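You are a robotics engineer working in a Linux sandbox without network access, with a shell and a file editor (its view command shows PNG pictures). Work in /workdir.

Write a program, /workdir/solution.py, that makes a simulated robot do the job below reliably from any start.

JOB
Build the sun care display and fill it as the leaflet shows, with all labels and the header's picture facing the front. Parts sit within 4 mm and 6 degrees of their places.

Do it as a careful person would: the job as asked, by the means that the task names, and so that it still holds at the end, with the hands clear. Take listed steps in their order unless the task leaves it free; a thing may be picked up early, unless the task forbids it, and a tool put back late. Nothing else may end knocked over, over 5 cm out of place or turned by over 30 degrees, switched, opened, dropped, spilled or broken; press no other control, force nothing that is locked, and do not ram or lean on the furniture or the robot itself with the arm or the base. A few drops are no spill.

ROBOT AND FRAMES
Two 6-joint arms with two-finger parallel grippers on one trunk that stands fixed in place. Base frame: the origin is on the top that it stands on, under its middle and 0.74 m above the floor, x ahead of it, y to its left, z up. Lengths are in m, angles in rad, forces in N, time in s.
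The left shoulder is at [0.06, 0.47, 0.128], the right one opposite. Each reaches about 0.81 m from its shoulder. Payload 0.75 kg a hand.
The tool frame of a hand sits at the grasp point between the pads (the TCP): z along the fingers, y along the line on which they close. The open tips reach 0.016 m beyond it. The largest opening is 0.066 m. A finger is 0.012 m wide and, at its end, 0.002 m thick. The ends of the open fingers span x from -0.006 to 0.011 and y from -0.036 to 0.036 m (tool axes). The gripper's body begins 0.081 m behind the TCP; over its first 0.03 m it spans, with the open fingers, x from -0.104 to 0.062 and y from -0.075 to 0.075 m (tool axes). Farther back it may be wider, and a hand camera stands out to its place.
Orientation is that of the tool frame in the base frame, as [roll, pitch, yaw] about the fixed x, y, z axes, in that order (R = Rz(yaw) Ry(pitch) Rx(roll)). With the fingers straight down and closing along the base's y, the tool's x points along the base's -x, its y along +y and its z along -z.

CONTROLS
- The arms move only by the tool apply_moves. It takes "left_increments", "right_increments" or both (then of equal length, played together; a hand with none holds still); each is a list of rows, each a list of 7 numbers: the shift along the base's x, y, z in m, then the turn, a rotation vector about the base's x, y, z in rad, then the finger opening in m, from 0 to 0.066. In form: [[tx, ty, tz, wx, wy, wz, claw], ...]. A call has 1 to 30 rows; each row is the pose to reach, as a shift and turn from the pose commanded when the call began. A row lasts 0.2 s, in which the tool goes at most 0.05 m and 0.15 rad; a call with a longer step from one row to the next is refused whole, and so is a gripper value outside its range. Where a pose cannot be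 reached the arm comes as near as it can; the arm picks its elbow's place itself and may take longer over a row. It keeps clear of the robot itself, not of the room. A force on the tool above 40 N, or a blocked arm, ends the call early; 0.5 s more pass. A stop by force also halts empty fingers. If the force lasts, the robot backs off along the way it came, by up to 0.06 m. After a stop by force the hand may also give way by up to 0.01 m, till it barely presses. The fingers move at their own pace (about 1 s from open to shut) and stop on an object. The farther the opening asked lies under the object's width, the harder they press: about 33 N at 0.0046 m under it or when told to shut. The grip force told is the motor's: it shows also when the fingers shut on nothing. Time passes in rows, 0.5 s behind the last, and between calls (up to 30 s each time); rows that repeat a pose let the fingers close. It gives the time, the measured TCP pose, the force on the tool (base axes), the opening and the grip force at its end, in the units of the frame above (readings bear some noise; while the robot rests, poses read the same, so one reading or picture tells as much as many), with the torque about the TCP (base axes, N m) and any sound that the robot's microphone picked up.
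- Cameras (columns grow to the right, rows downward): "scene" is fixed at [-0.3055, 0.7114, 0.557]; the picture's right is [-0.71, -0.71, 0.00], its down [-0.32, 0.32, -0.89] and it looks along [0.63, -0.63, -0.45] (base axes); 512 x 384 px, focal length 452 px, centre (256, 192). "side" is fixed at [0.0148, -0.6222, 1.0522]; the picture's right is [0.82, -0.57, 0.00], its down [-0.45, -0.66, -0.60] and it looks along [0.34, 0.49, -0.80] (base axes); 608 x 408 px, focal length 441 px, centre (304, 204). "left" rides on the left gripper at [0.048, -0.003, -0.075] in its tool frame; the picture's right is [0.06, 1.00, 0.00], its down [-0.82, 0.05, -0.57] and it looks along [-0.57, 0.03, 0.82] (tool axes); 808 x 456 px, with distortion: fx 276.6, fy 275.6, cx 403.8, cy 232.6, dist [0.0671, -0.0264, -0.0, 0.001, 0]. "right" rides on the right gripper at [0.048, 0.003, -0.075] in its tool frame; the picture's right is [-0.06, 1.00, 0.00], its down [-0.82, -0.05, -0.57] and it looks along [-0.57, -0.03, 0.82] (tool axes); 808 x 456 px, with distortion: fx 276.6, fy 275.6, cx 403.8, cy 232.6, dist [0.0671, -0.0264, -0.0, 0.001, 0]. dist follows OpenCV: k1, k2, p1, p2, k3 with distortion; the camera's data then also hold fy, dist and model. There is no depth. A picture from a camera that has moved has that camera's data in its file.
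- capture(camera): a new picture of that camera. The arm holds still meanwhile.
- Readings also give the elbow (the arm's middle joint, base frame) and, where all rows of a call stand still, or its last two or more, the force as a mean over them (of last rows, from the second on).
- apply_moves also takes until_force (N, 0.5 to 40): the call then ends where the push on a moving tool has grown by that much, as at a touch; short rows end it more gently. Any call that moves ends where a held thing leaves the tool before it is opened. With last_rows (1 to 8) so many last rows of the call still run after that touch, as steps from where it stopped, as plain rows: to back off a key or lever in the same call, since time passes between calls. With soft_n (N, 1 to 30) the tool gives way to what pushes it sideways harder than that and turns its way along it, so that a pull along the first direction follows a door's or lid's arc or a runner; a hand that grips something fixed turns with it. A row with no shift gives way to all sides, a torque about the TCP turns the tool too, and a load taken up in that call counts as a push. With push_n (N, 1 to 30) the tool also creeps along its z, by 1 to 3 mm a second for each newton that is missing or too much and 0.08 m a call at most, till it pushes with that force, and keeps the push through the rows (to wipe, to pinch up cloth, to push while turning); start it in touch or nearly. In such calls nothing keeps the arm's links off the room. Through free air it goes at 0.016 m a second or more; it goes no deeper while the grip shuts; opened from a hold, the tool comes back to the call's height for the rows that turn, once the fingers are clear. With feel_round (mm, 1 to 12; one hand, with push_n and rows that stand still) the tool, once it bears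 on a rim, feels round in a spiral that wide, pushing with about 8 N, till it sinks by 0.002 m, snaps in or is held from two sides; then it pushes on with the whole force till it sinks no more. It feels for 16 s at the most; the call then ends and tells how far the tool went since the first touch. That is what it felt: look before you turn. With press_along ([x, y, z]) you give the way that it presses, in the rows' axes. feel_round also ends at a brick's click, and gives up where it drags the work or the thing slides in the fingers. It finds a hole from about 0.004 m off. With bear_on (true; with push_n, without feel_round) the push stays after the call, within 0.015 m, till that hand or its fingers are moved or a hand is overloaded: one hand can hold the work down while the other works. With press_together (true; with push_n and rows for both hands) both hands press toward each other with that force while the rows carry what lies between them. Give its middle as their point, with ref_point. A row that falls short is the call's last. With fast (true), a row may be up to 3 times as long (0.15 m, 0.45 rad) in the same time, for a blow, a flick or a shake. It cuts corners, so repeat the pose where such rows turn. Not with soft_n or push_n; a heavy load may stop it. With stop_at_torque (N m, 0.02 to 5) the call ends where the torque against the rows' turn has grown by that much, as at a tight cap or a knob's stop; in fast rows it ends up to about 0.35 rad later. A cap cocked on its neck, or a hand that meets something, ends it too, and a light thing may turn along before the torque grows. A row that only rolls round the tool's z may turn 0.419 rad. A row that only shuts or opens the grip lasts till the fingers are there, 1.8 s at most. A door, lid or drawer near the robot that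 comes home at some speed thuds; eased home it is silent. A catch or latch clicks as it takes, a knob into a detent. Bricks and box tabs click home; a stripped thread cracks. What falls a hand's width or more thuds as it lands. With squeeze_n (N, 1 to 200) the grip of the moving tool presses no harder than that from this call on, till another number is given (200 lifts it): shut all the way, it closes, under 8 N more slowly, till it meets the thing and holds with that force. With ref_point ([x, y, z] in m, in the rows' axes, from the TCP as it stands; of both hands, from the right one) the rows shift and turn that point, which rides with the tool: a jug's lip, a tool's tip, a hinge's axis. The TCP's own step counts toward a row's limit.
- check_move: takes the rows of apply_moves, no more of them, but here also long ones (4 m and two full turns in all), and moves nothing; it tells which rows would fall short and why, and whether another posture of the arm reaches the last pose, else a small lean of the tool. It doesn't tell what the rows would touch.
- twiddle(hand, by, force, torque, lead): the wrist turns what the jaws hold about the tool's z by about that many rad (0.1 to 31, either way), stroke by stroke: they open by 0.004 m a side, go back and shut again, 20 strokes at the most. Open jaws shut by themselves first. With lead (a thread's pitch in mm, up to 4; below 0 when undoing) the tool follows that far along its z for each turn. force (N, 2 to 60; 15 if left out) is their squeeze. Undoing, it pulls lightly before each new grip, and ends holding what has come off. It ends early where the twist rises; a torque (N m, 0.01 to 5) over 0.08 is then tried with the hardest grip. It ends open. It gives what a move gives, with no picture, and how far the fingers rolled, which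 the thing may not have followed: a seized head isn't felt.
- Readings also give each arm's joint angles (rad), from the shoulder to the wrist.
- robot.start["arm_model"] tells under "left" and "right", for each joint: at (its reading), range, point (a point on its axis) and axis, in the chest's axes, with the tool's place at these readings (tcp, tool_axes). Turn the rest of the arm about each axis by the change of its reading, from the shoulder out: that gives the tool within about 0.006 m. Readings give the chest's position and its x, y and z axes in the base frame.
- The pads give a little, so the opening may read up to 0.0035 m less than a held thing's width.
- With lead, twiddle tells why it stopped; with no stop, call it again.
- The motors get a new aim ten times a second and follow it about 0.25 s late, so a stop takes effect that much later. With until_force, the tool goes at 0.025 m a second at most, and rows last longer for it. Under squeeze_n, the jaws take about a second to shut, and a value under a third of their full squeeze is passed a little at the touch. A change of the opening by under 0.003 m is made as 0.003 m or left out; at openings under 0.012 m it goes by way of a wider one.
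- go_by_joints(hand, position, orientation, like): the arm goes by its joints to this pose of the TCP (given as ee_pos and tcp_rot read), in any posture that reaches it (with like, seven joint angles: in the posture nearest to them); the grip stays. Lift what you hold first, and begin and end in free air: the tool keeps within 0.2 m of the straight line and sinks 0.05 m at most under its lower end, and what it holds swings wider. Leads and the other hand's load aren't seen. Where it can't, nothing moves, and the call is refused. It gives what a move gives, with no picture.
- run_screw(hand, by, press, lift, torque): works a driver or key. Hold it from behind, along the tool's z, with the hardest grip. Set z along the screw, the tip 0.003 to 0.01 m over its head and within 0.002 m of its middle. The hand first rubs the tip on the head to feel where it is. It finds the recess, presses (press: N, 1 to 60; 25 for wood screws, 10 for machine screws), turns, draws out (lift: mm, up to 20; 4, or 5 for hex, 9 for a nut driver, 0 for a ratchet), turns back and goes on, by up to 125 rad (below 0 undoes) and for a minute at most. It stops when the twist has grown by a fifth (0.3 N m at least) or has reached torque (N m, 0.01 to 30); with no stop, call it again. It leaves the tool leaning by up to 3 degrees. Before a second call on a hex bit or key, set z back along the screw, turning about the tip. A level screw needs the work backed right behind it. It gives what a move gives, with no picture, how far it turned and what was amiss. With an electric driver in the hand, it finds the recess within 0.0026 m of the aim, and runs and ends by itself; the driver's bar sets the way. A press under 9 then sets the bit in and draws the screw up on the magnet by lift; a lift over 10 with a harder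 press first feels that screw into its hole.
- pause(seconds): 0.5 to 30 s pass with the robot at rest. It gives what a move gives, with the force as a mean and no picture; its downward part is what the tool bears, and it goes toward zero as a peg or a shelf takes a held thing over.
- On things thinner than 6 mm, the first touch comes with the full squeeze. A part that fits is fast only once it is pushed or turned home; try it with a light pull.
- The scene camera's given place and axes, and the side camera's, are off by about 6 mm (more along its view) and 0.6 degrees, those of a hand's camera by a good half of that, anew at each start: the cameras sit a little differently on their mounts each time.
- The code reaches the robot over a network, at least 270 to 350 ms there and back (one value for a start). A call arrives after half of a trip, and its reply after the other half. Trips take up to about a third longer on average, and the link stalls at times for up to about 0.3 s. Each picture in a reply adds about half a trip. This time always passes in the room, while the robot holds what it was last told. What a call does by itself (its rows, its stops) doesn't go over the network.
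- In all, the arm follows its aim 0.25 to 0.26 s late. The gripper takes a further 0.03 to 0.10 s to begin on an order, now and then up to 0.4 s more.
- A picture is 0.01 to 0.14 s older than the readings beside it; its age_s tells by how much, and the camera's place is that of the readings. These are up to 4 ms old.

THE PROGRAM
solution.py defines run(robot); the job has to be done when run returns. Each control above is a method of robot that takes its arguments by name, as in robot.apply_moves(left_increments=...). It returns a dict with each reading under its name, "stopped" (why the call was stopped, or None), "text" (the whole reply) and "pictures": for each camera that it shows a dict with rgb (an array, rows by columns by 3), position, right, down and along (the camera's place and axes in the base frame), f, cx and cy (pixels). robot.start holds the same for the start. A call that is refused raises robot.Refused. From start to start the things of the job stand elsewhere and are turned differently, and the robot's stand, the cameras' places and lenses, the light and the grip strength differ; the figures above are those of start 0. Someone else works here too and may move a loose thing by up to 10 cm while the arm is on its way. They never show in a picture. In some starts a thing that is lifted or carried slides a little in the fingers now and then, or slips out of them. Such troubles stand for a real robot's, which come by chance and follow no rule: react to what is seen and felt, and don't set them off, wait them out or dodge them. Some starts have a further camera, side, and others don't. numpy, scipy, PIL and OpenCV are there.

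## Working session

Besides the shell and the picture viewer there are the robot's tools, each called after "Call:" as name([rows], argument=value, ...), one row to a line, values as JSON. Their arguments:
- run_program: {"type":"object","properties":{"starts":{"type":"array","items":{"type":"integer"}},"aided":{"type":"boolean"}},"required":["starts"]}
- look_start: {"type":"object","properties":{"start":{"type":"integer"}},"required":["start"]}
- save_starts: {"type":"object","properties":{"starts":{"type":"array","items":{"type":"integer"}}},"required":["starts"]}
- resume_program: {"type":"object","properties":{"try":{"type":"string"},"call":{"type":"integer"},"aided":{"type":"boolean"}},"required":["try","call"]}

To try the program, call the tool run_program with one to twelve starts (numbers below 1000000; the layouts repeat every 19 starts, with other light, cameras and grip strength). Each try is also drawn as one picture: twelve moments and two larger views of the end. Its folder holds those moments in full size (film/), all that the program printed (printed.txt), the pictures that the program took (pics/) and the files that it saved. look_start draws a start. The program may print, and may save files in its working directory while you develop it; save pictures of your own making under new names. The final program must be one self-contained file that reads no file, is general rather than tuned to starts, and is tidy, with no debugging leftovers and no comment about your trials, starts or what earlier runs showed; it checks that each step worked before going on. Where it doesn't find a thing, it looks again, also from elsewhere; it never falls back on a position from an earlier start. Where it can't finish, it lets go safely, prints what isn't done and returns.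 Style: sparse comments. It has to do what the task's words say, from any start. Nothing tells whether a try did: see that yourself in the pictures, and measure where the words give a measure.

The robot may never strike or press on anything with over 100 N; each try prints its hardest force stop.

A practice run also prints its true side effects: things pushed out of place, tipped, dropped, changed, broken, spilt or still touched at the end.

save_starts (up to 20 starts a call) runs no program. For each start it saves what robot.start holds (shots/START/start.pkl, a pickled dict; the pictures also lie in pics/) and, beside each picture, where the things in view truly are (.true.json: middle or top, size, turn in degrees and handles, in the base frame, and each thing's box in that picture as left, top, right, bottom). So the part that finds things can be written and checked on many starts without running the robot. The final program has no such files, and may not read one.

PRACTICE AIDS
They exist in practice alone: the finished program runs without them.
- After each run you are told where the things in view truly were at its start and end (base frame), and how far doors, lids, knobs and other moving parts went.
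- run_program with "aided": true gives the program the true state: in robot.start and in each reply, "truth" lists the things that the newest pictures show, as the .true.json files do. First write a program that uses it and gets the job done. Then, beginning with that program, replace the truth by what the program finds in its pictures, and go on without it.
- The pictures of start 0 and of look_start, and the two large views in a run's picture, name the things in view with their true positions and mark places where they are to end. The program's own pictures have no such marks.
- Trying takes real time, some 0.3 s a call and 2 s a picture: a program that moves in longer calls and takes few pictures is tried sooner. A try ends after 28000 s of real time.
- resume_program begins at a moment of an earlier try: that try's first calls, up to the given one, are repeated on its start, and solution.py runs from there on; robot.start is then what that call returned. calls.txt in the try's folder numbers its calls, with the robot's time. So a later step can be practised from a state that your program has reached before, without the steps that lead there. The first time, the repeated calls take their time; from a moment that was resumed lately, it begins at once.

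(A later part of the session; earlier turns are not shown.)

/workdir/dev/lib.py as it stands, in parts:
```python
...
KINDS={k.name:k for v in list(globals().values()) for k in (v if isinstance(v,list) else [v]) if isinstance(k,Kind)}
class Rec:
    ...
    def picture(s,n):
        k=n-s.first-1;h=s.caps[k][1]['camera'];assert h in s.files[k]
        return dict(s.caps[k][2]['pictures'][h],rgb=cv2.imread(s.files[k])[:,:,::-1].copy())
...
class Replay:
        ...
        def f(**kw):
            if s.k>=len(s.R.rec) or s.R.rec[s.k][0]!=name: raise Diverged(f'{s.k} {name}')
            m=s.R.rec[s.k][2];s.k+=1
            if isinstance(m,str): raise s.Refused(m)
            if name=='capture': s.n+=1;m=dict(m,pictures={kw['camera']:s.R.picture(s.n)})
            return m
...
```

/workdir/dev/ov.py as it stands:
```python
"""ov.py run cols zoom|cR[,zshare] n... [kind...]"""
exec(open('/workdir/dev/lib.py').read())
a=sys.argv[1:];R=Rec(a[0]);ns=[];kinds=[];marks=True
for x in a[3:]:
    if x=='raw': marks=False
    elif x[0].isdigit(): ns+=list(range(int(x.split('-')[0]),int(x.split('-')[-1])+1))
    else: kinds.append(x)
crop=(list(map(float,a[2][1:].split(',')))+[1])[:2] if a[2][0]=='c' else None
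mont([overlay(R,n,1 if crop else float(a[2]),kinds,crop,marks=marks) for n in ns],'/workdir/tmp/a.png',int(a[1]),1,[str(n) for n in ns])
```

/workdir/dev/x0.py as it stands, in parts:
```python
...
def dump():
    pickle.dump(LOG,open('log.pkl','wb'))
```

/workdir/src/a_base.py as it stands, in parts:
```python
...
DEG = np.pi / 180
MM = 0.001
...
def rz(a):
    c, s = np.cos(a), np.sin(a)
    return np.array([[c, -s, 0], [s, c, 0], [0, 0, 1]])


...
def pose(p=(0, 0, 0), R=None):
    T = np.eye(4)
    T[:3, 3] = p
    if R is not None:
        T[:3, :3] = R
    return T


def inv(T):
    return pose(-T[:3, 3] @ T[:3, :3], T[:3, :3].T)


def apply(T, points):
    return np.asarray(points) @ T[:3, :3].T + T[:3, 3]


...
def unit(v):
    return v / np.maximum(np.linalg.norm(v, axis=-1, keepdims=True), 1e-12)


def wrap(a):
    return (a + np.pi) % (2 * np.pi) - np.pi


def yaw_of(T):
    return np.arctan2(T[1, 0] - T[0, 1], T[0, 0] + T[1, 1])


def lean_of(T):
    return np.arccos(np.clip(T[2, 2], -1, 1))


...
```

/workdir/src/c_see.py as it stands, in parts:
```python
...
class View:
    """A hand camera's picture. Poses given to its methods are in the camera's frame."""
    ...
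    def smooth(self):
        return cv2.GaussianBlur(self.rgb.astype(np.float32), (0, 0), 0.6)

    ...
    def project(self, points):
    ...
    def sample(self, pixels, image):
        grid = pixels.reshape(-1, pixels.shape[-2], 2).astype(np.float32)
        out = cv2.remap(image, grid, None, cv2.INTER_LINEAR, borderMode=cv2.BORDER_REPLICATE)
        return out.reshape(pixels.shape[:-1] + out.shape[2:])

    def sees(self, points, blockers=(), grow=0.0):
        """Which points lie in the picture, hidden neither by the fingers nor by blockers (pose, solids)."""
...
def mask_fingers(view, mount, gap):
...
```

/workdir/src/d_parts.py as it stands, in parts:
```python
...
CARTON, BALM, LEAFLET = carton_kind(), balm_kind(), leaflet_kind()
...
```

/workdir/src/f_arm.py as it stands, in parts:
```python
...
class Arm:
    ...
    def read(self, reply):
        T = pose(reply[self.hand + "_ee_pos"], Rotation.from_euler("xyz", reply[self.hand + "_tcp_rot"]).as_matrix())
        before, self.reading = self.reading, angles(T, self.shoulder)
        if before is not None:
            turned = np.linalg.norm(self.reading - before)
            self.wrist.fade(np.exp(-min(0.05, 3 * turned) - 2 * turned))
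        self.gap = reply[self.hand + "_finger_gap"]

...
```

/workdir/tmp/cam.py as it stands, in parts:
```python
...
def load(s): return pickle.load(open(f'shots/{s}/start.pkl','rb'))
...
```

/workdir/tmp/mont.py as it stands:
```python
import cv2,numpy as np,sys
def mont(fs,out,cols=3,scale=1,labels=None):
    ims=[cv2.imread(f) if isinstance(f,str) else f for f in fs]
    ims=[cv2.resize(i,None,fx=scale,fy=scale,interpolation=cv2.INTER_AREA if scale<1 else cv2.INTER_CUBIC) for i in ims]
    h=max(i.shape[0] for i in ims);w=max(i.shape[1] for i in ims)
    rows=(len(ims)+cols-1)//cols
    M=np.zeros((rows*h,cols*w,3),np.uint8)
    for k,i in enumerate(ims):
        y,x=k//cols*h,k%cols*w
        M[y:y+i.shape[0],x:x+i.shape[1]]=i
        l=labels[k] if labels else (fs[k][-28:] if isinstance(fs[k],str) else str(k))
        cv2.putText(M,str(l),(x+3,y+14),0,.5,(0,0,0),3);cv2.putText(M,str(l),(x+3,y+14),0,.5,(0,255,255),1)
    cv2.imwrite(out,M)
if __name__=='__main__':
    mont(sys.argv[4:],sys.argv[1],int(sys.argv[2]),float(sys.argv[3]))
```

```bash
cd /workdir && ls dev tmp | head -120; grep -l check_move dev/*.py tmp/*.py runs/*/solution.py; python3 - <<'EOF'
import pickle
d=pickle.load(open('/workdir/shots/0/start.pkl','rb'))
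for h in ('left','right'): print(d['arm_model'][h]['range'])
EOF
```

```text
dev:
collect.py
dry.py
fake.py
fit0.py
g0.py
joints.py
kin.py
lg.sh
lib.py
off.py
ov.py
probe.py
shapefit.py
shapes0.py
tail.py
x0.py

tmp:
D.pkl
a.png
a.py
b.png
b.py
body.py
cal.pkl
cam.py
cams.pkl
cfg.json
crop.py
dry.txt
dry1.txt
dry2.txt
ed.py
exp1.py
exp2.py
exp3.py
fleft.png
fright.png
hdr.py
hg.py
i_head.py
idle.py
j3.py
j4.py
j5.py
kp.py
kp2.py
lay.py
leaf.py
m1.png
m2.png
mon.txt
mont.py
src_018
tex.py
v.py
dev/collect.py
dev/fake.py
dev/probe.py
runs/004_start10/solution.py
runs/004_start12/solution.py
runs/004_start4/solution.py
runs/004_start8/solution.py
runs/005_start10/solution.py
runs/005_start4/solution.py
runs/006_start10/solution.py
runs/006_start4/solution.py
runs/007_start13/solution.py
runs/007_start8/solution.py
runs/008_start13/solution.py
[[-3.05433, 3.05433], [-1.81514, 1.22173], [0.0, 0.0], [0.03491, 3.10669], [-3.05433, 3.05433], [-1.8326, 2.19911], [-3.05433, 3.05433]]
[[-3.05433, 3.05433], [-1.81514, 1.22173], [0.0, 0.0], [0.03491, 3.10669], [-3.05433, 3.05433], [-1.8326, 2.19911], [-3.05433, 3.05433]]
```

```bash
cd /workdir && cat dev/probe.py; head -c 1500 runs/008_start13/printed.txt; python3 dev/ov.py 019_start6 3 0.52 154-156 159-161
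```

```text
import pickle
def run(robot):
    a=Arm(robot,'right');b=Arm(robot,'left')
    b.follow([[.6,-.3,1.5,0,1.9,0]])
    a.follow([[.2,-.3,1.5,0,1.9,0]])
    S=a.pose_at(a.aim);out=[]
    def probe(T0,T1,tag):
        q0=angles(T0,a.shoulder)
        if not within(q0): return
        qs=[a.aim+(q0-a.aim)*k/4 for k in(1,2,3,4)]
        Ts=[a.pose_at(q) for q in qs]+[T1]
        try: t=robot.check_move(right_increments=[[*map(float,U[:3,3]-S[:3,3]),*map(float,turn_of(U@inv(S))),.066] for U in Ts])['text']
        except Exception as e: t='REF '+str(e)
        out.append((tag,T0,T1,t))
        if len(out)<4: print(t)
    for az in(0,-30,-60,-90):
        d=np.array([np.cos(az*DEG),np.sin(az*DEG),0])
        for z in(.02,.1,.2,.32):
            for hd,ln in((0,0),(90,0),(180,0),(-90,0),(az+180,30),(az+180,60),(az+90,30),(az+90,60),(az,25)):
                R=pointing(hd*DEG,ln*DEG)
                probe(pose(d*(.32 if az>-80 else .22)+[0,0,z],R),pose([0,0,z],R),('body',az,z,hd,ln))
    for az in(20,80):
        d=np.array([np.cos(az*DEG),np.sin(az*DEG),0]);o=a.shoulder*[1,1,0]
        for z in(.02,.1,.2,.32):
            for hd,ln in((0,0),(90,0),(180,0),(-90,0),(180,20),(180,45),(0,20)):
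                R=pointing((hd+az)*DEG,ln*DEG)
                probe(pose(o+d*.28+[0,0,z],R),pose(o+d*.02+[0,0,z],R),('own',az,z,hd,ln))
    pickle.dump(out,open('probe.pkl','wb'))
right hand would fall short: row 5 (row 5: the arm would meet the robot's body; short by 0.174 m and 0.0 rad; no clear posture reaches the last pose from here)
right hand would fall short: row 5 (row 5: the arm would meet the robot's body; short by 0.174 m and 0.0 rad; no clear posture reaches the last pose from here)
right hand would fall short: row 5 (row 5: the arm would meet the robot's body; short by 0.171 m and 0.0 rad; no clear posture reaches the last pose from here)
```

View /workdir/tmp/a.png

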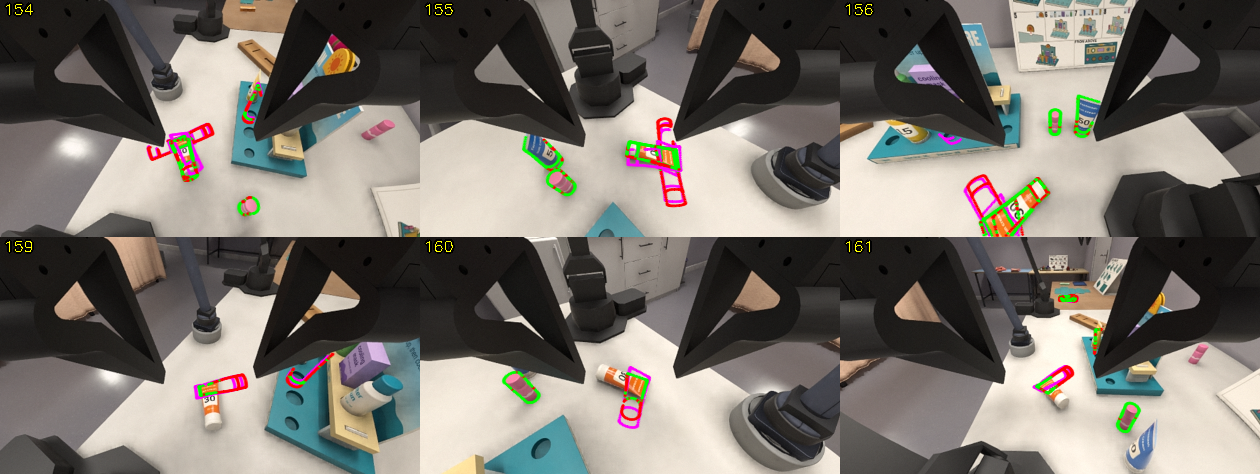

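```bash
cd /workdir && for s in 2 3 5 7 9 10 11; do echo "== $s"; awk '/#[0-9]+[LR] (yellow|orange|blue|carton)/{ k=$4; if (($0 !~ /unfaced/) && !(k in d)) { d[k]=1; print } }' runs/019_start$s/log.txt | cut -c1-140; done; cat tmp/tex.py | head -40
```

```text
== 2
 128  350.7   #55L carton True n145 s0.97 u1.1 d[-0.2 1.3 -0.8 -0.1 -0.1 -0.4] err[-1.8 -5.3 0.1] -0.2d lean 0.0/0 
 395  993.3   #163R yellow tube True n103 s0.76 u0.2 d[0.1 -0.9 -0.1 -0.0 -0.1 -1.3] err[-6.6 -3.3 0.1] 178.5d lean 0.0/0 
 427 1067.8   #177R orange tube True n110 s0.83 u1.8 d[0.9 -2.0 1.0 -0.1 0.2 -0.5] err[-4.6 -2.8 0.2] -1.8d lean 0.1/0 
 458 1140.6   #190R blue tube True n120 s0.83 u0.5 d[0.2 2.4 -0.3 0.0 -0.1 -0.2] err[-0.5 -1.7 0.1] -0.6d lean 0.0/0 
== 3
 114  318.7    #46R carton True n158 s0.96 u0.2 d[0.0 -0.9 -0.3 -0.1 0.1 -0.4] err[-4.1 0.1 0.1] 0.0d lean 0.0/0 
 235  625.4   #98R blue tube True n91 s0.85 u0.7 d[0.2 -0.9 0.5 -0.0 0.0 0.3] err[-3.7 0.4 0.2] -0.3d lean 0.0/0 
 282  744.7   #115R yellow tube True n103 s0.82 u1.1 d[-0.9 1.0 0.3 0.2 0.0 0.5] err[-4.4 0.8 0.1] 179.5d lean 0.0/0 
 396 1042.4   #163R orange tube True n121 s0.94 u0.2 d[1.2 -1.9 -0.0 -0.0 0.0 -1.1] err[-3.9 0.1 0.1] 179.5d lean 0.0/0 
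== 5
 204  529.6   #86R orange tube True n87 s0.78 u0.6 d[0.8 0.3 0.3 0.1 -0.1 -1.8] err[-3.9 2.1 0.1] -178.9d lean 0.0/0 
 238  614.6   #101R carton True n130 s1.00 u0.6 d[0.3 -0.2 -0.1 -0.1 0.1 -0.5] err[-3.8 1.8 0.0] 0.5d lean 0.0/0 
 238  614.6   #101R blue tube True n103 s0.75 u0.2 d[0.0 0.2 -0.2 0.0 0.0 -0.2] err[-1.6 3.1 0.1] 1.5d lean 0.0/0 
 312  785.6   #130R yellow tube True n102 s0.79 u0.6 d[-0.2 0.2 -0.7 -0.0 -0.0 -0.2] err[-1.6 2.0 0.0] -178.7d lean 0.0/0 
== 7
 236  597.7   #101R carton True n126 s0.97 u0.8 d[-1.5 -1.8 -0.0 -0.2 -0.0 -0.7] err[2.3 0.1 0.1] -180.0d lean 0.0/0 
 236  597.7   #101R orange tube True n106 s0.86 u8.2 d[-8.9 -9.0 0.5 -0.1 0.0 1.6] err[2.2 -2.8 0.1] -0.7d lean 0.0/0 
 315  812.3   #133R yellow tube True n111 s0.80 u0.3 d[-0.1 0.6 0.1 0.0 -0.0 -1.4] err[2.1 -0.3 0.1] -1.1d lean 0.0/0 
 458 1175.1   #184R blue tube True n121 s0.94 u1.3 d[1.8 -2.8 0.1 -0.0 -0.0 1.4] err[1.7 -0.8 0.2] -1.2d lean 0.0/0 
== 9
 111  313.0    #46R yellow tube True n124 s0.94 u0.6 d[-0.1 1.3 -0.8 -0.0 -0.1 -1.7] err[-3.4 -1.3 0.1] -1.5d lean 0.0/0 
 116  330.8    #48R orange tube True n137 s0.94 u0.6 d[-0.3 -0.3 -0.1 -0.1 -0.1 0.3] err[-2.4 -3.3 0.1] -0.5d lean 0.0/0 
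 258  697.4   #107R carton True n130 s1.00 u0.5 d[-0.1 0.6 0.3 -0.2 0.0 0.2] err[-2.2 -2.3 0.0] 180.0d lean 0.1/0 
 406 1074.5   #166R blue tube True n119 s0.90 u0.2 d[-0.6 -0.6 -0.1 0.0 0.1 0.3] err[-3.0 -2.7 0.1] -0.9d lean 0.1/0 
== 10
 237  623.0   #100R carton True n161 s0.98 u0.7 d[-0.5 -0.1 -0.6 0.1 0.1 0.0] err[-3.7 0.4 0.0] -179.8d lean 0.0/0 
 270  704.6   #113R blue tube True n101 s0.81 u0.5 d[-0.8 1.2 0.1 0.0 0.1 1.2] err[-4.5 -2.1 0.1] 0.8d lean 0.0/0 
 298  772.7   #125R yellow tube True n106 s0.78 u1.4 d[3.7 1.1 0.2 -0.1 -0.0 -0.1] err[-5.6 0.5 0.0] -1.2d lean 0.0/0 
 330  851.4   #138R orange tube True n116 s0.85 u0.3 d[0.1 -1.2 -0.6 -0.1 -0.0 -0.5] err[-5.2 -0.7 0.1] -179.9d lean 0.0/0 
== 11
 117  344.8   #49R orange tube True n124 s0.85 u0.2 d[-1.4 -0.0 -0.4 -0.0 0.0 -0.2] err[0.0 2.2 0.1] 179.3d lean 0.0/0 
 277  754.8   #115R carton True n130 s1.00 u1.4 d[-0.2 1.3 0.2 -0.2 0.2 -0.3] err[-0.2 3.5 0.0] 0.1d lean 0.1/0 
 359  959.9   #148R yellow tube True n114 s0.87 u3.0 d[0.9 1.2 1.4 -0.0 0.1 2.5] err[0.6 3.5 0.2] -180.0d lean 0.0/0 
 447 1173.6   #182R blue tube True n107 s0.82 u0.2 d[-0.7 0.2 0.0 -0.0 0.1 -0.9] err[-0.1 2.9 0.1] -0.5d lean 0.0/0 
exec(open('/workdir/dev/lib.py').read())
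ims=[]
for run in ('017_start8','017_start4','017_start1','018_start3','018_start2','018_start6'):
    R=Rec(run)
    for kind in ('carton','lip balm'):
        fs=sorted([f for f in R.fits if f['kind']==kind and f['ok']],key=lambda f:f['X'][2,3])[:2 if kind=='carton' else 1]
        for f in fs:
            keep=R.fits;R.fits=[f];ims.append((kind,overlay(R,f['n'],1,None,[55,1],200,False)));R.fits=keep
mont([i for k,i in sorted(ims,key=lambda a:a[0])],'tmp/a.png',6,1)
```

```bash
cd /workdir && python3 - <<'EOF'
exec(open('/workdir/dev/lib.py').read())
R=Rec('019_start1')
for t in R.caps[250][2]['truth']: print(t)
print({k:v for k,v in R.caps[250][2]['pictures']['right'].items()})
import collections
print(collections.Counter((f['kind'],f['ok']) for f in R.fits))
EOF
```

```text
{'name': 'shelf support', 'centre': [0.363, -0.038, 0.048], 'size': [0.006, 0.056, 0.071], 'yaw': 90.0, 'tilt': 0, 'foot_top_z': [0.012, 0.083]}
{'name': 'shelf support', 'centre': [0.363, 0.198, 0.048], 'size': [0.006, 0.056, 0.071], 'yaw': 90.0, 'tilt': 0, 'foot_top_z': [0.012, 0.083]}
{'name': 'display shelf', 'centre': [0.363, 0.08, 0.073], 'size': [0.27, 0.056, 0.014], 'yaw': -90.0, 'tilt': 0, 'foot_top_z': [0.066, 0.08]}
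{'name': 'header board', 'centre': [0.402, 0.08, 0.108], 'size': [0.22, 0.004, 0.205], 'yaw': -90.0, 'tilt': 2, 'foot_top_z': [0.006, 0.211]}
{'name': 'sun topper', 'centre': [0.398, 0.079, 0.211], 'size': [0.06, 0.012, 0.051], 'yaw': -90.0, 'tilt': 2, 'foot_top_z': [0.185, 0.236]}
{'name': 'yellow tester tube', 'centre': [0.292, 0.142, 0.07], 'size': [0.048, 0.034, 0.112], 'yaw': -90.0, 'tilt': 0, 'foot_top_z': [0.014, 0.126]}
{'name': 'orange tester tube', 'centre': [0.29, 0.08, 0.07], 'size': [0.048, 0.034, 0.112], 'yaw': -90.0, 'tilt': 0, 'foot_top_z': [0.014, 0.126]}
{'name': 'blue tester tube', 'centre': [0.307, -0.361, 0.013], 'size': [0.048, 0.034, 0.112], 'yaw': -124.0, 'tilt': 96, 'foot_top_z': [-0.015, 0.042]}
{'name': 'green tester bottle', 'centre': [0.363, 0.151, 0.115], 'size': [0.034, 0.034, 0.088], 'yaw': -87.0, 'tilt': 0, 'foot_top_z': [0.071, 0.159]}
{'name': 'white tester bottle', 'centre': [0.363, 0.009, 0.115], 'size': [0.034, 0.034, 0.088], 'yaw': -88.0, 'tilt': 0, 'foot_top_z': [0.071, 0.159]}
{'name': 'cooling mask carton', 'centre': [0.362, 0.079, 0.112], 'size': [0.06, 0.024, 0.082], 'yaw': -89.0, 'tilt': 0, 'foot_top_z': [0.071, 0.153]}
{'name': 'lip balm stick', 'centre': [0.241, -0.402, 0.012], 'size': [0.024, 0.024, 0.07], 'yaw': 149.0, 'tilt': 90, 'foot_top_z': [0.0, 0.025]}
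{'name': 'lip balm stick', 'centre': [0.473, -0.079, 0.035], 'size': [0.024, 0.024, 0.07], 'yaw': -104.0, 'tilt': 0, 'foot_top_z': [0.0, 0.07]}
{'name': 'display plinth', 'centre': [0.335, 0.08, 0.013], 'size': [0.3, 0.17, 0.026], 'yaw': -90.0, 'tilt': 0, 'foot_top_z': [0.0, 0.026]}
{'name': 'leaflet', 'centre': [0.664, -0.27, 0.133], 'size': [0.42, 0.193, 0.265], 'yaw': -90.0, 'tilt': 0, 'foot_top_z': [0.0, 0.265]}Traceback (most recent call last):
  File "<stdin>", line 4, in <module>
KeyError: 'right'
```

```bash
cd /workdir && cat > dev/texset.py <<'EOF'
"""texset.py RUNGLOB out : crops of well-fitted things with their true orientation"""
exec(open('/workdir/dev/lib.py').read())
NAME={'plinth':'display plinth','part holder':'slotted part','board holder':'slotted board','shelf':'display shelf','carton':'cooling','lip balm':'lip','support':'shelf support','topper':'sun topper','header':'header'}
def tname(k): return NAME.get(k,k.split()[0])
def tpose(k,t): 
    R=rz((t['yaw']+90*(k=='support'))*DEG);return pose(np.array(t['centre'])-R@KINDS[k].shape.middle,R)
out=[]
for d in sorted(glob.glob('/workdir/runs/'+sys.argv[1])):
    R=Rec(d);by={}
    for f in R.fits:
        if f['ok'] and f['kind'].split()[-1] in ('tube','carton','balm','bottle','topper'): by.setdefault(f['n'],{})[f['kind']]=f
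    for n,fs in by.items():
        p=R.picture(n);truth=R.caps[n-R.first-1][2]['truth']
        C=pose(p['position'],np.c_[p['right'],p['down'],p['along']])
        for k,f in fs.items():
            sh=KINDS[k].shape;T=C@f['X'];c=[t for t in truth if t['name'].startswith(tname(k))]
            if not c: continue
            t=min(c,key=lambda t:np.linalg.norm(apply(T,sh.middle)-t['centre']))
            if t['tilt']>2 or np.linalg.norm(apply(T,sh.middle)-t['centre'])>.04 or lean_of(T)>.2: continue
            dy=wrap(t['yaw']*DEG-yaw_of(T))
            X=f['X']@pose(R=rz(dy if KINDS[k].round else np.pi*(abs(dy)>np.pi/2)))
            W=X@inv(tpose(k,t));bl=[]
            for k2 in KINDS:
                for t2 in truth:
                    if t2 is not t and t2['name'].startswith(tname(k2)) and t2['tilt']<5 and k2 not in('leaflet','ball'): bl.append((W@tpose(k2,t2),k2))
            v=View(p,f['lens']);px=v.project(apply(X,sh.corners))
            out.append(dict(run=os.path.basename(d),n=n,kind=k,X=X,Xfit=f['X'],dy=dy,bl=bl,lens=f['lens'],mount=f['mount'],gap=f['gap'],file=R.files[n-R.first-1],meta={a:b for a,b in p.items() if a!='rgb'},z=t['centre'][2],C=C,yaw=t['yaw']))
    print(d,len(out),flush=True)
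pickle.dump(out,open(sys.argv[2],'wb'))
EOF
time python3 dev/texset.py '019_*' tmp/tex019.pkl | tail -1
cat > tmp/unwrap.py <<'EOF'
exec(open('/workdir/dev/lib.py').read())
S=pickle.load(open('/workdir/tmp/tex019.pkl','rb'))
def view_of(s):
    v=View(dict(s['meta'],rgb=cv2.imread(s['file'])[:,:,::-1].copy()),s['lens']);mask_fingers(v,s['mount'],s['gap']);return v
def surface(kind,n=120,step=1.):
    sh=kind.shape;zs=np.arange(sh.high[2]/MM-.5,0,-step);a=(np.arange(n)+.5)/n*2*np.pi-np.pi/2
    if kind is CARTON:
        per=np.array([(-29.85,-11.9),(29.85,-11.9),(29.85,11.9),(-29.85,11.9),(-29.85,-11.9)]);L=np.r_[0,np.cumsum(np.linalg.norm(np.diff(per,axis=0),axis=1))];u=(np.arange(n)+.5)/n*L[-1]
        xy=np.c_[np.interp(u,L,per[:,0]),np.interp(u,L,per[:,1])];P=np.array([np.c_[xy,np.full(n,z)] for z in zs])
    else:
        c=sh.corners/MM;zz=np.unique(np.round(c[:,2],2));A=[np.abs(c[abs(c[:,2]-z)<.01,:2]).max(0) for z in zz];A=np.array(A)
        P=np.array([np.c_[np.interp(z,zz,A[:,0])*np.sin(a),-np.interp(z,zz,A[:,1])*np.cos(a),np.full(n,z)] for z in zs])
    N=unit(np.cross(np.gradient(P,axis=1),-np.gradient(P,axis=0)));return P*MM,N
if __name__=='__main__':
  ims=[]
  for k in ['yellow tube','orange tube','blue tube','carton','lip balm','green bottle','white bottle']:
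    P,N=surface(KINDS[k],160 if k=='carton' else 110);acc=[]
    ss=sorted([s for s in S if s['kind']==k and s['z']<.06],key=lambda s:s['X'][2,3])[:110]
    for s in ss:
        v=view_of(s);X=s['X'];pts=apply(X,P.reshape(-1,3));eye=inv(X)[:3,3]
        ok=v.sees(pts,[(T,KINDS[k2].shape.solids) for T,k2 in s['bl']],MM).reshape(P.shape[:2])&((unit(eye-P)*N).sum(2)>.45)
        img=v.smooth();px=img[::4,::4][v.free[::4,::4]>0];pale=px[px.min(1)>.7*px.max(1)];white=np.median(pale[pale.sum(1)>=np.median(pale.sum(1))],axis=0)
        c=v.sample(v.project(apply(X,P)),img)/white;c[~ok]=np.nan;acc.append(c)
    m=np.nan_to_num(np.nanmedian(acc,0));im=np.zeros((115,160,3),np.uint8);im[:m.shape[0],:m.shape[1]]=np.clip(m*235,0,255)[:,:,::-1]
    ims.append(cv2.resize(im,None,fx=2.4,fy=2.4,interpolation=cv2.INTER_CUBIC));np.save(f'/workdir/tmp/tex_{k.split()[0]}.npy',m)
  mont(ims,'/workdir/tmp/a.png',4,1)
EOF
time python3 tmp/unwrap.py 2>&1 | grep -v -i warn
```

```text
/workdir/runs/019_start9 2200
  m=np.nan_to_num(np.nanmedian(acc,0));im=np.zeros((115,160,3),np.uint8);im[:m.shape[0],:m.shape[1]]=np.clip(m*235,0,255)[:,:,::-1]
real	0m55.537s
user	0m55.347s
sys	0m3.694s

real	0m51.910s
user	0m52.256s
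sys	0m1.327s
```

View /workdir/tmp/a.png

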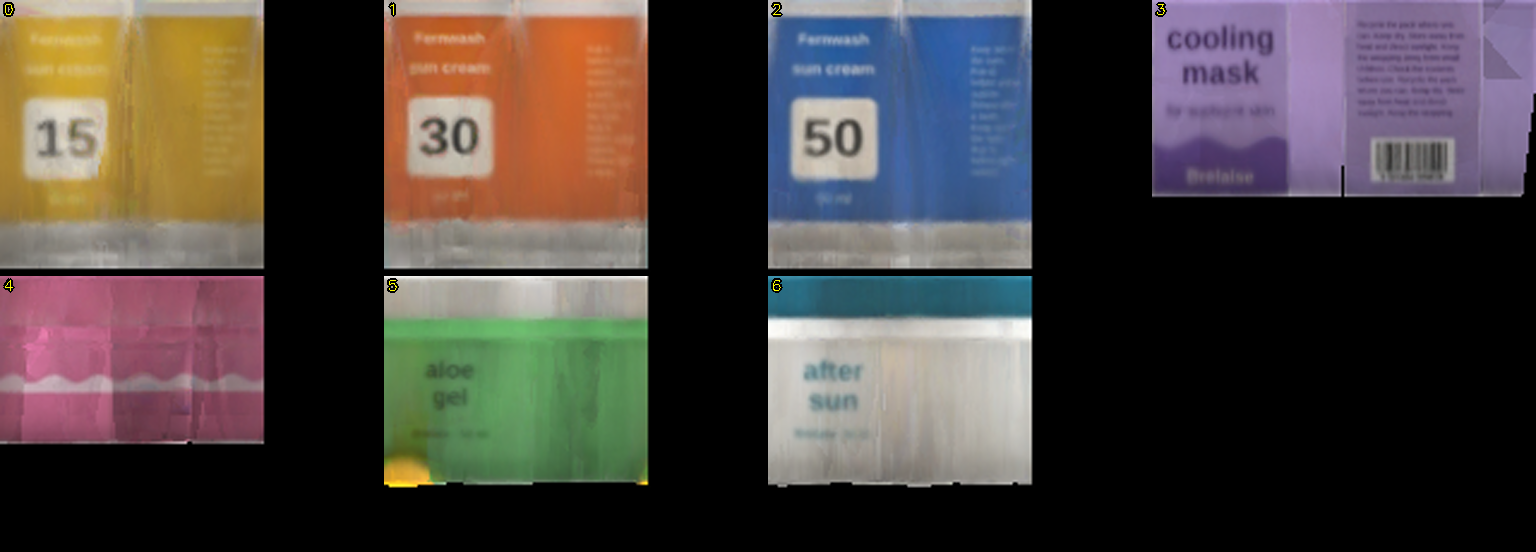

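```bash
cd /workdir && cat > tmp/face.py <<'EOF'
exec(open('/workdir/tmp/unwrap.py').read().split("if __name__")[0])
rows=[]
for s in S:
    kind=KINDS[s['kind']]
    if not kind.patch or kind is BALM or s['z']>.06: continue
    v=view_of(s);X=s['X'];bl=[(T,KINDS[k2].shape.solids) for T,k2 in s['bl']]
    eye = unit(inv(X)[:3, 3] - kind.shape.middle);side = rz(np.pi * (eye[1] > 0))
    patches = [apply(X, points @ side.T * MM) for points in kind.patch[:2]]
    if (eye @ side)[1] > -0.45 or min(v.sees(points, bl, MM).mean() for points in patches) < 0.9: continue
    mark, plain = (v.sample(v.project(points), v.smooth()).reshape(-1, 3).min(1).mean() for points in patches)
    rows.append((s['kind'],eye[1]<0,np.log((mark + 1) / (plain + 1)) / np.log(kind.patch[2]),s['run'],s['n'],mark,plain))
for k in ['yellow tube','orange tube','blue tube','carton']:
    for fr in (True,False):
        x=np.array([r[2] for r in rows if r[0]==k and r[1]==fr]);print(k,fr,len(x),np.percentile(x,[0,5,25,50,75,95,100]))
print([r[2:] for r in rows if r[0]=='orange tube' and not r[1] and r[2]>.3][:6])
print([r[2:] for r in rows if r[0]=='carton' and not r[1] and r[2]>.3][:6])
EOF
python3 tmp/face.py; python3 dev/ov.py 019_start5 4 c75,1 86 130 tube; cp tmp/a.png tmp/b.png;  python3 dev/ov.py 019_start7 4 c75,1 101 carton raw; python3 - <<'EOF'
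import cv2,numpy as np
a,b=cv2.imread('/workdir/tmp/a.png'),cv2.imread('/workdir/tmp/b.png');cv2.imwrite('/workdir/tmp/a.png',np.hstack([b[:,:800],a[:,:400]]))
EOF
```

```text
yellow tube True 9 [0.79 0.81 0.86 0.9  0.98 1.06 1.11]
yellow tube False 11 [0.04 0.17 0.37 0.5  0.62 0.97 0.99]
orange tube True 8 [0.58 0.59 0.68 0.81 0.87 1.   1.03]
orange tube False 24 [0.07 0.14 0.3  0.42 0.58 0.89 0.93]
blue tube True 13 [0.17 0.3  0.41 0.49 0.58 0.61 0.63]
blue tube False 13 [0.   0.08 0.19 0.26 0.37 0.46 0.51]
carton True 19 [0.1  0.19 0.8  0.96 1.04 1.18 1.25]
carton False 22 [0.22 0.27 0.34 0.4  0.45 0.51 0.54]
[(np.float64(0.410576857137471), '019_start1', 11, np.float32(62.82942), np.float32(42.816322)), (np.float64(0.4367747392927538), '019_start1', 103, np.float32(64.05975), np.float32(42.601585)), (np.float64(0.9042964322018833), '019_start1', 145, np.float32(55.422413), np.float32(23.63746)), (np.float64(0.4655320108067951), '019_start1', 182, np.float32(67.62714), np.float32(43.79629)), (np.float64(0.3580026283535097), '019_start10', 14, np.float32(54.931194), np.float32(39.289375)), (np.float64(0.5541365157137704), '019_start10', 138, np.float32(30.177332), np.float32(17.764019))]
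[(np.float64(0.39180681488031477), '019_start0', 11, np.float32(83.83695), np.float32(115.000206)), (np.float64(0.4228318718036743), '019_start0', 9, np.float32(89.972664), np.float32(126.509834)), (np.float64(0.4022567482809004), '019_start0', 87, np.float32(100.70304), np.float32(139.22696)), (np.float64(0.3225528194836086), '019_start0', 99, np.float32(82.24974), np.float32(106.70607)), (np.float64(0.3411080853482294), '019_start0', 100, np.float32(80.881065), np.float32(106.516594)), (np.float64(0.3349857732114914), '019_start0', 101, np.float32(83.95011), np.float32(110.00252))]Traceback (most recent call last):
  File "<stdin>", line 2, in <module>
    return _nx.concatenate(arrs, 1, dtype=dtype, casting=casting)
           ~~~~~~~~~~~~~~~^^^^^^^^^^^^^^^^^^^^^^^^^^^^^^^^^^^^^^^
ValueError: all the input array dimensions except for the concatenation axis must match exactly, but along dimension 0, the array at index 0 has size 456 and the array at index 1 has size 400
```

View /workdir/tmp/a.png

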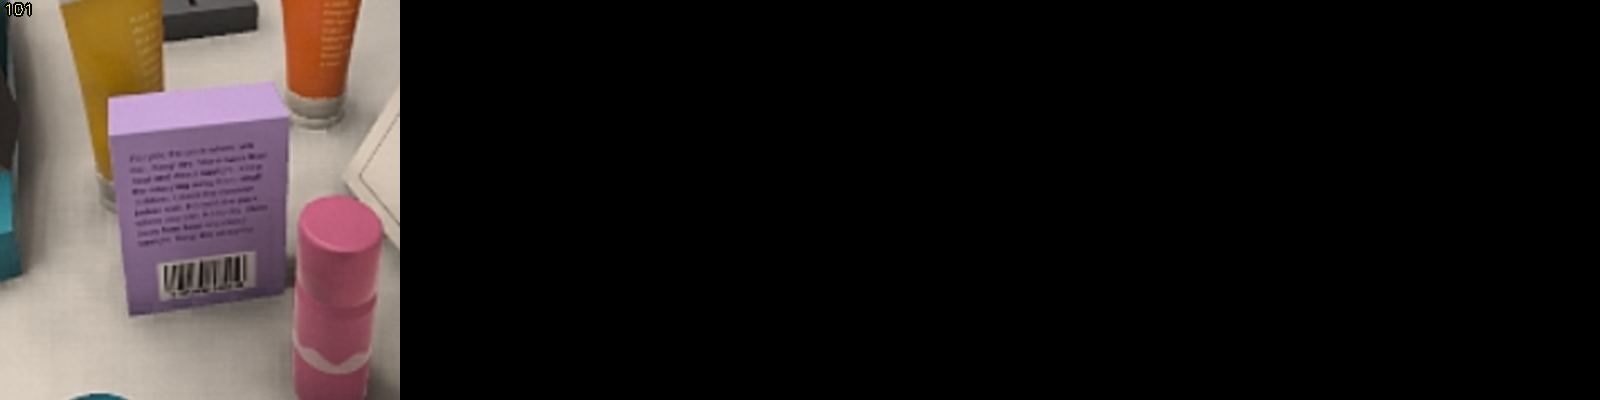

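```bash
cd /workdir && for s in 0 1 2 8; do grep -B1 "not between" runs/019_start$s/log.txt | grep '#' | cut -c1-120; done; n=$(grep -B1 "not between" runs/019_start1/log.txt | grep -o '#[0-9]*' | tr -d '#' | head -4 | tr '\n' ' '); python3 dev/ov.py 019_start1 4 c60,1.3 $n blue; for s in 8 9 0 3; do echo == $s; grep -E "#[0-9]+[LR] (green|white) bottle True|LET_GO . shelf|ENTER . (green|white)" runs/019_start$s/log.txt | awk '{k=$4; o=$0; sub(/ n[0-9]+ .*err\[[^]]*\]/,"",o); sub(/^ *[0-9]+ +[0-9.]+ +/,"",o); sub(/ bottle True/,"",o); sub(/lean.*\/[0-9]+/,"",o); sub(/at\[.*/,"H",o); sub(/unfaced/,"u",o); printf "%s; ", o}'; echo; done
```

```text
 480 1228.5   #194L blue tube False n81 s0.72 u0.8 d[-0.5 -0.2 -0.8 -0.0 -0.0 0.1] err[3.1 2.5 1.7] -4.4d lean 0.9/0 
 539 1458.4   #213R blue tube False n58 s0.72 u0.2 d[-0.3 0.4 -0.1 0.0 0.1 -0.1] err[-5.6 -0.9 0.1] -0.8d lean 0.0/0 
 551 1483.6   #217R blue tube False n49 s0.77 u1.2 d[0.7 -0.2 0.5 -0.1 -0.1 0.4] err[-4.0 0.3 0.1] -0.3d lean 0.0/0 
 563 1508.6   #221R blue tube False n44 s0.76 u0.7 d[0.4 0.1 0.6 -0.1 -0.1 0.0] err[-4.3 -0.1 0.1] -0.0d lean 0.0/0 
 575 1533.5   #225R blue tube False n90 s0.82 u1.0 d[0.3 0.0 0.5 0.1 -0.0 -0.2] err[-5.1 -0.3 0.1] -0.1d lean 0.1/0 
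 587 1558.8   #229R blue tube False n61 s0.73 u0.6 d[0.4 0.2 -0.1 0.1 0.0 0.2] err[-6.0 -1.2 0.1] -0.9d lean 0.1/0 
 599 1582.5   #233R blue tube False n47 s0.81 u1.7 d[1.0 -0.3 0.8 0.0 -0.2 0.1] err[-4.3 0.3 0.2] -0.2d lean 0.1/0 
 714 1930.3   #272R blue tube False n94 s0.70 u2.3 d[0.4 -0.3 0.6 0.0 -0.0 -0.9] err[-5.1 -0.1 0.1] 1.2d lean 0.0/0 
 727 1959.2   #276R blue tube False n67 s0.78 u3.1 d[-1.1 0.7 0.5 0.2 0.2 -0.4] err[-3.6 -0.3 0.1] 0.3d lean 0.0/0 
 463 1152.0   #192R blue tube False n103 s0.76 u2.2 d[-0.0 0.2 0.5 0.0 0.0 0.8] err[-0.3 -2.0 0.1] -2.0d lean 0.0/0 
 475 1176.2   #196R blue tube False n97 s0.74 u0.7 d[-0.5 0.4 0.6 0.1 0.1 -0.1] err[-0.9 -1.1 0.1] -0.8d lean 0.1/0 
 169  454.4   #71L topper False n45 s0.80 u1.3 d[0.4 0.3 -0.3 -0.2 -0.1 -0.2] err[3.7 -2.3 -0.2] -0.6d lean 0.1/0 
== 8
#43R green -9.2d  u ; #89R green 0.4d  ; #89R white -71.6d  u ; #90R green 0.1d  ; #91R green 0.3d  ; #92R green -0.2d  z 16.5; #93R green -0.2d  H; #94L green -0.4d  H; ENTER R green bottle   [0 0]; #95R green -0.6d  H; #96L green -0.6d  H; #97L green -0.7d  H; #98L green -1.0d  H; LET_GO R shelf 0.01; #99L green -1.1d  ; #100R green -1.4d  ; LET_GO R shelf 0.01; #114R white -0.3d  ; #115R white -0.3d  ; #116R white -0.7d  ; #117R white 0.2d  z 19.4; #118R white 0.7d  H; #119L white -2.8d  H; ENTER R white bottle   [0 0]; #120R white -3.0d  H; #121L white -3.0d  H; #122L white -3.0d  H; #123L white -6.6d  H; LET_GO R shelf 0.01; #124L white -9.2d  ; #125R white -9.2d  ; #126R white -9.4d  ; #127R white -9.3d  ; #128R white -9.4d  ; #129R white -10.1d  H; #130R white -10.4d  H; #131L white -10.5d  H; ENTER R white bottle   [0 0]; #132R white -11.3d  H; #133L white -11.5d  H; #134L white -11.1d  H; #135L white -12.2d  H; #136L white -12.0d  H; LET_GO R shelf 0.01; #137L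 white -12.1d  ; #138R white -11.6d  ; #225R green -1.3d  ; #225R white -6.4d  ; #227R white -6.3d  ; #228R white -6.4d  ; #229R white -6.5d  ; #230R white -5.6d  H; #231R white -5.5d  H; #232L white -5.5d  H; ENTER R white bottle   [0 0]; #233R white -5.7d  H; #234L white -5.5d  H; #235L white -5.8d  H; #236L white -5.6d  H; LET_GO R shelf 0.01; #237L white -5.6d  ; #238R white -5.8d  ; 
== 9
#90R green 163.9d  u ; #91R green 163.1d  u ; #92R green 162.5d  u ; #93L green -0.7d  ; #93L white 100.6d  u ; #94R green -0.7d  ; #95R green -0.0d  ; #96R green 5.7d  z 5.4; #97R green 5.7d  H; #98L green 5.8d  H; ENTER R green bottle   [0 0]; #99R green 5.8d  H; #100L green 5.9d  H; #101L green 5.7d  H; #102L green 5.8d  H; LET_GO R shelf 0.01; #103L green 5.7d  ; #104R green 5.6d  ; LET_GO R shelf 0.01; #124R white 1.0d  ; #125R white 1.0d  ; #126R white 0.8d  ; #127R white 0.9d  z 17.6; #128R white 0.9d  H; #129L white 0.7d  H; ENTER R white bottle   [0 0]; #130R white 0.9d  H; #131L white 0.7d  H; #132L white -0.2d  H; #133L white -0.3d  H; LET_GO R shelf 0.01; #134L white -0.3d  ; #135R white -0.4d  ; #216R green 5.7d  ; #216R white 1.0d  ; 
== 0
#84R green -122.0d  u ; #85R green -122.6d  u ; #86R green -120.6d  u ; #87L green -2.1d  ; #88R green -1.2d  ; #89R green -0.5d  ; #90R green -1.7d  z 16.3; #91R green -1.4d  H; #92L green -1.1d  H; ENTER R green bottle   [0 0]; #93R green -1.3d  H; #94L green -1.1d  H; #95L green -1.5d  H; #96L green -1.8d  H; LET_GO R shelf 0.01; #97L green -2.7d  ; #98R green -2.6d  ; LET_GO L shelf 0.01; #120R white -0.9d  ; #121R white -1.2d  ; #122R white -0.9d  ; #123R white -1.5d  z 16.4; #124R white -2.5d  z 19.3; #125L white -1.8d  ; #126L white 0.1d  ; #127L white -0.7d  ; #128L white -1.1d  z 17.8; #129L white -1.7d  H; #130R white -1.5d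  H; ENTER L white bottle   [0 0]; #131L white -1.3d  H; #132R white -1.4d  H; #133R white -1.0d  H; #134R white -1.4d  H; LET_GO L shelf 0.01; #135R white -1.4d  ; #136L white -1.8d  ; #231R green -2.4d  ; #231R white -1.7d  ; 
== 3
#62L white 87.6d  u ; #98R green -1.7d  ; #98R white 88.1d  u ; #99R green -3.1d  ; #100R green -3.5d  ; #101R green -3.1d  z 18.2; #102R green -3.5d  H; #103L green -3.1d  H; ENTER R green bottle   [0 0]; #104R green -3.2d  H; #105L green -2.9d  H; #106L green -2.6d  H; #107L green -2.5d  H; LET_GO R shelf 0.01; #108L green -2.1d  ; #109R green -2.0d  ; LET_GO R shelf 0.01; #132R white 88.4d  u ; #133R white 88.1d  u ; #134R white 88.8d  u ; #135L white 89.1d  u ; #136R white 89.0d  u ; #137R white 88.2d  u ; #138R white 1.1d  ; #139R white 3.1d  ; #140R white 3.3d  ; #141R white 3.0d  z 16.4; #142R white 3.7d  H; #143L white 3.6d  H; ENTER R white bottle   [0 0]; #144R white 3.6d  H; #145L white 3.6d  H; #146L white 3.2d  H; #147L white 3.3d  H; LET_GO R shelf 0.01; #148L white 3.3d  ; #149R white 4.0d  ; #220R green -1.8d  ; #220R white 3.9d  ; 
```

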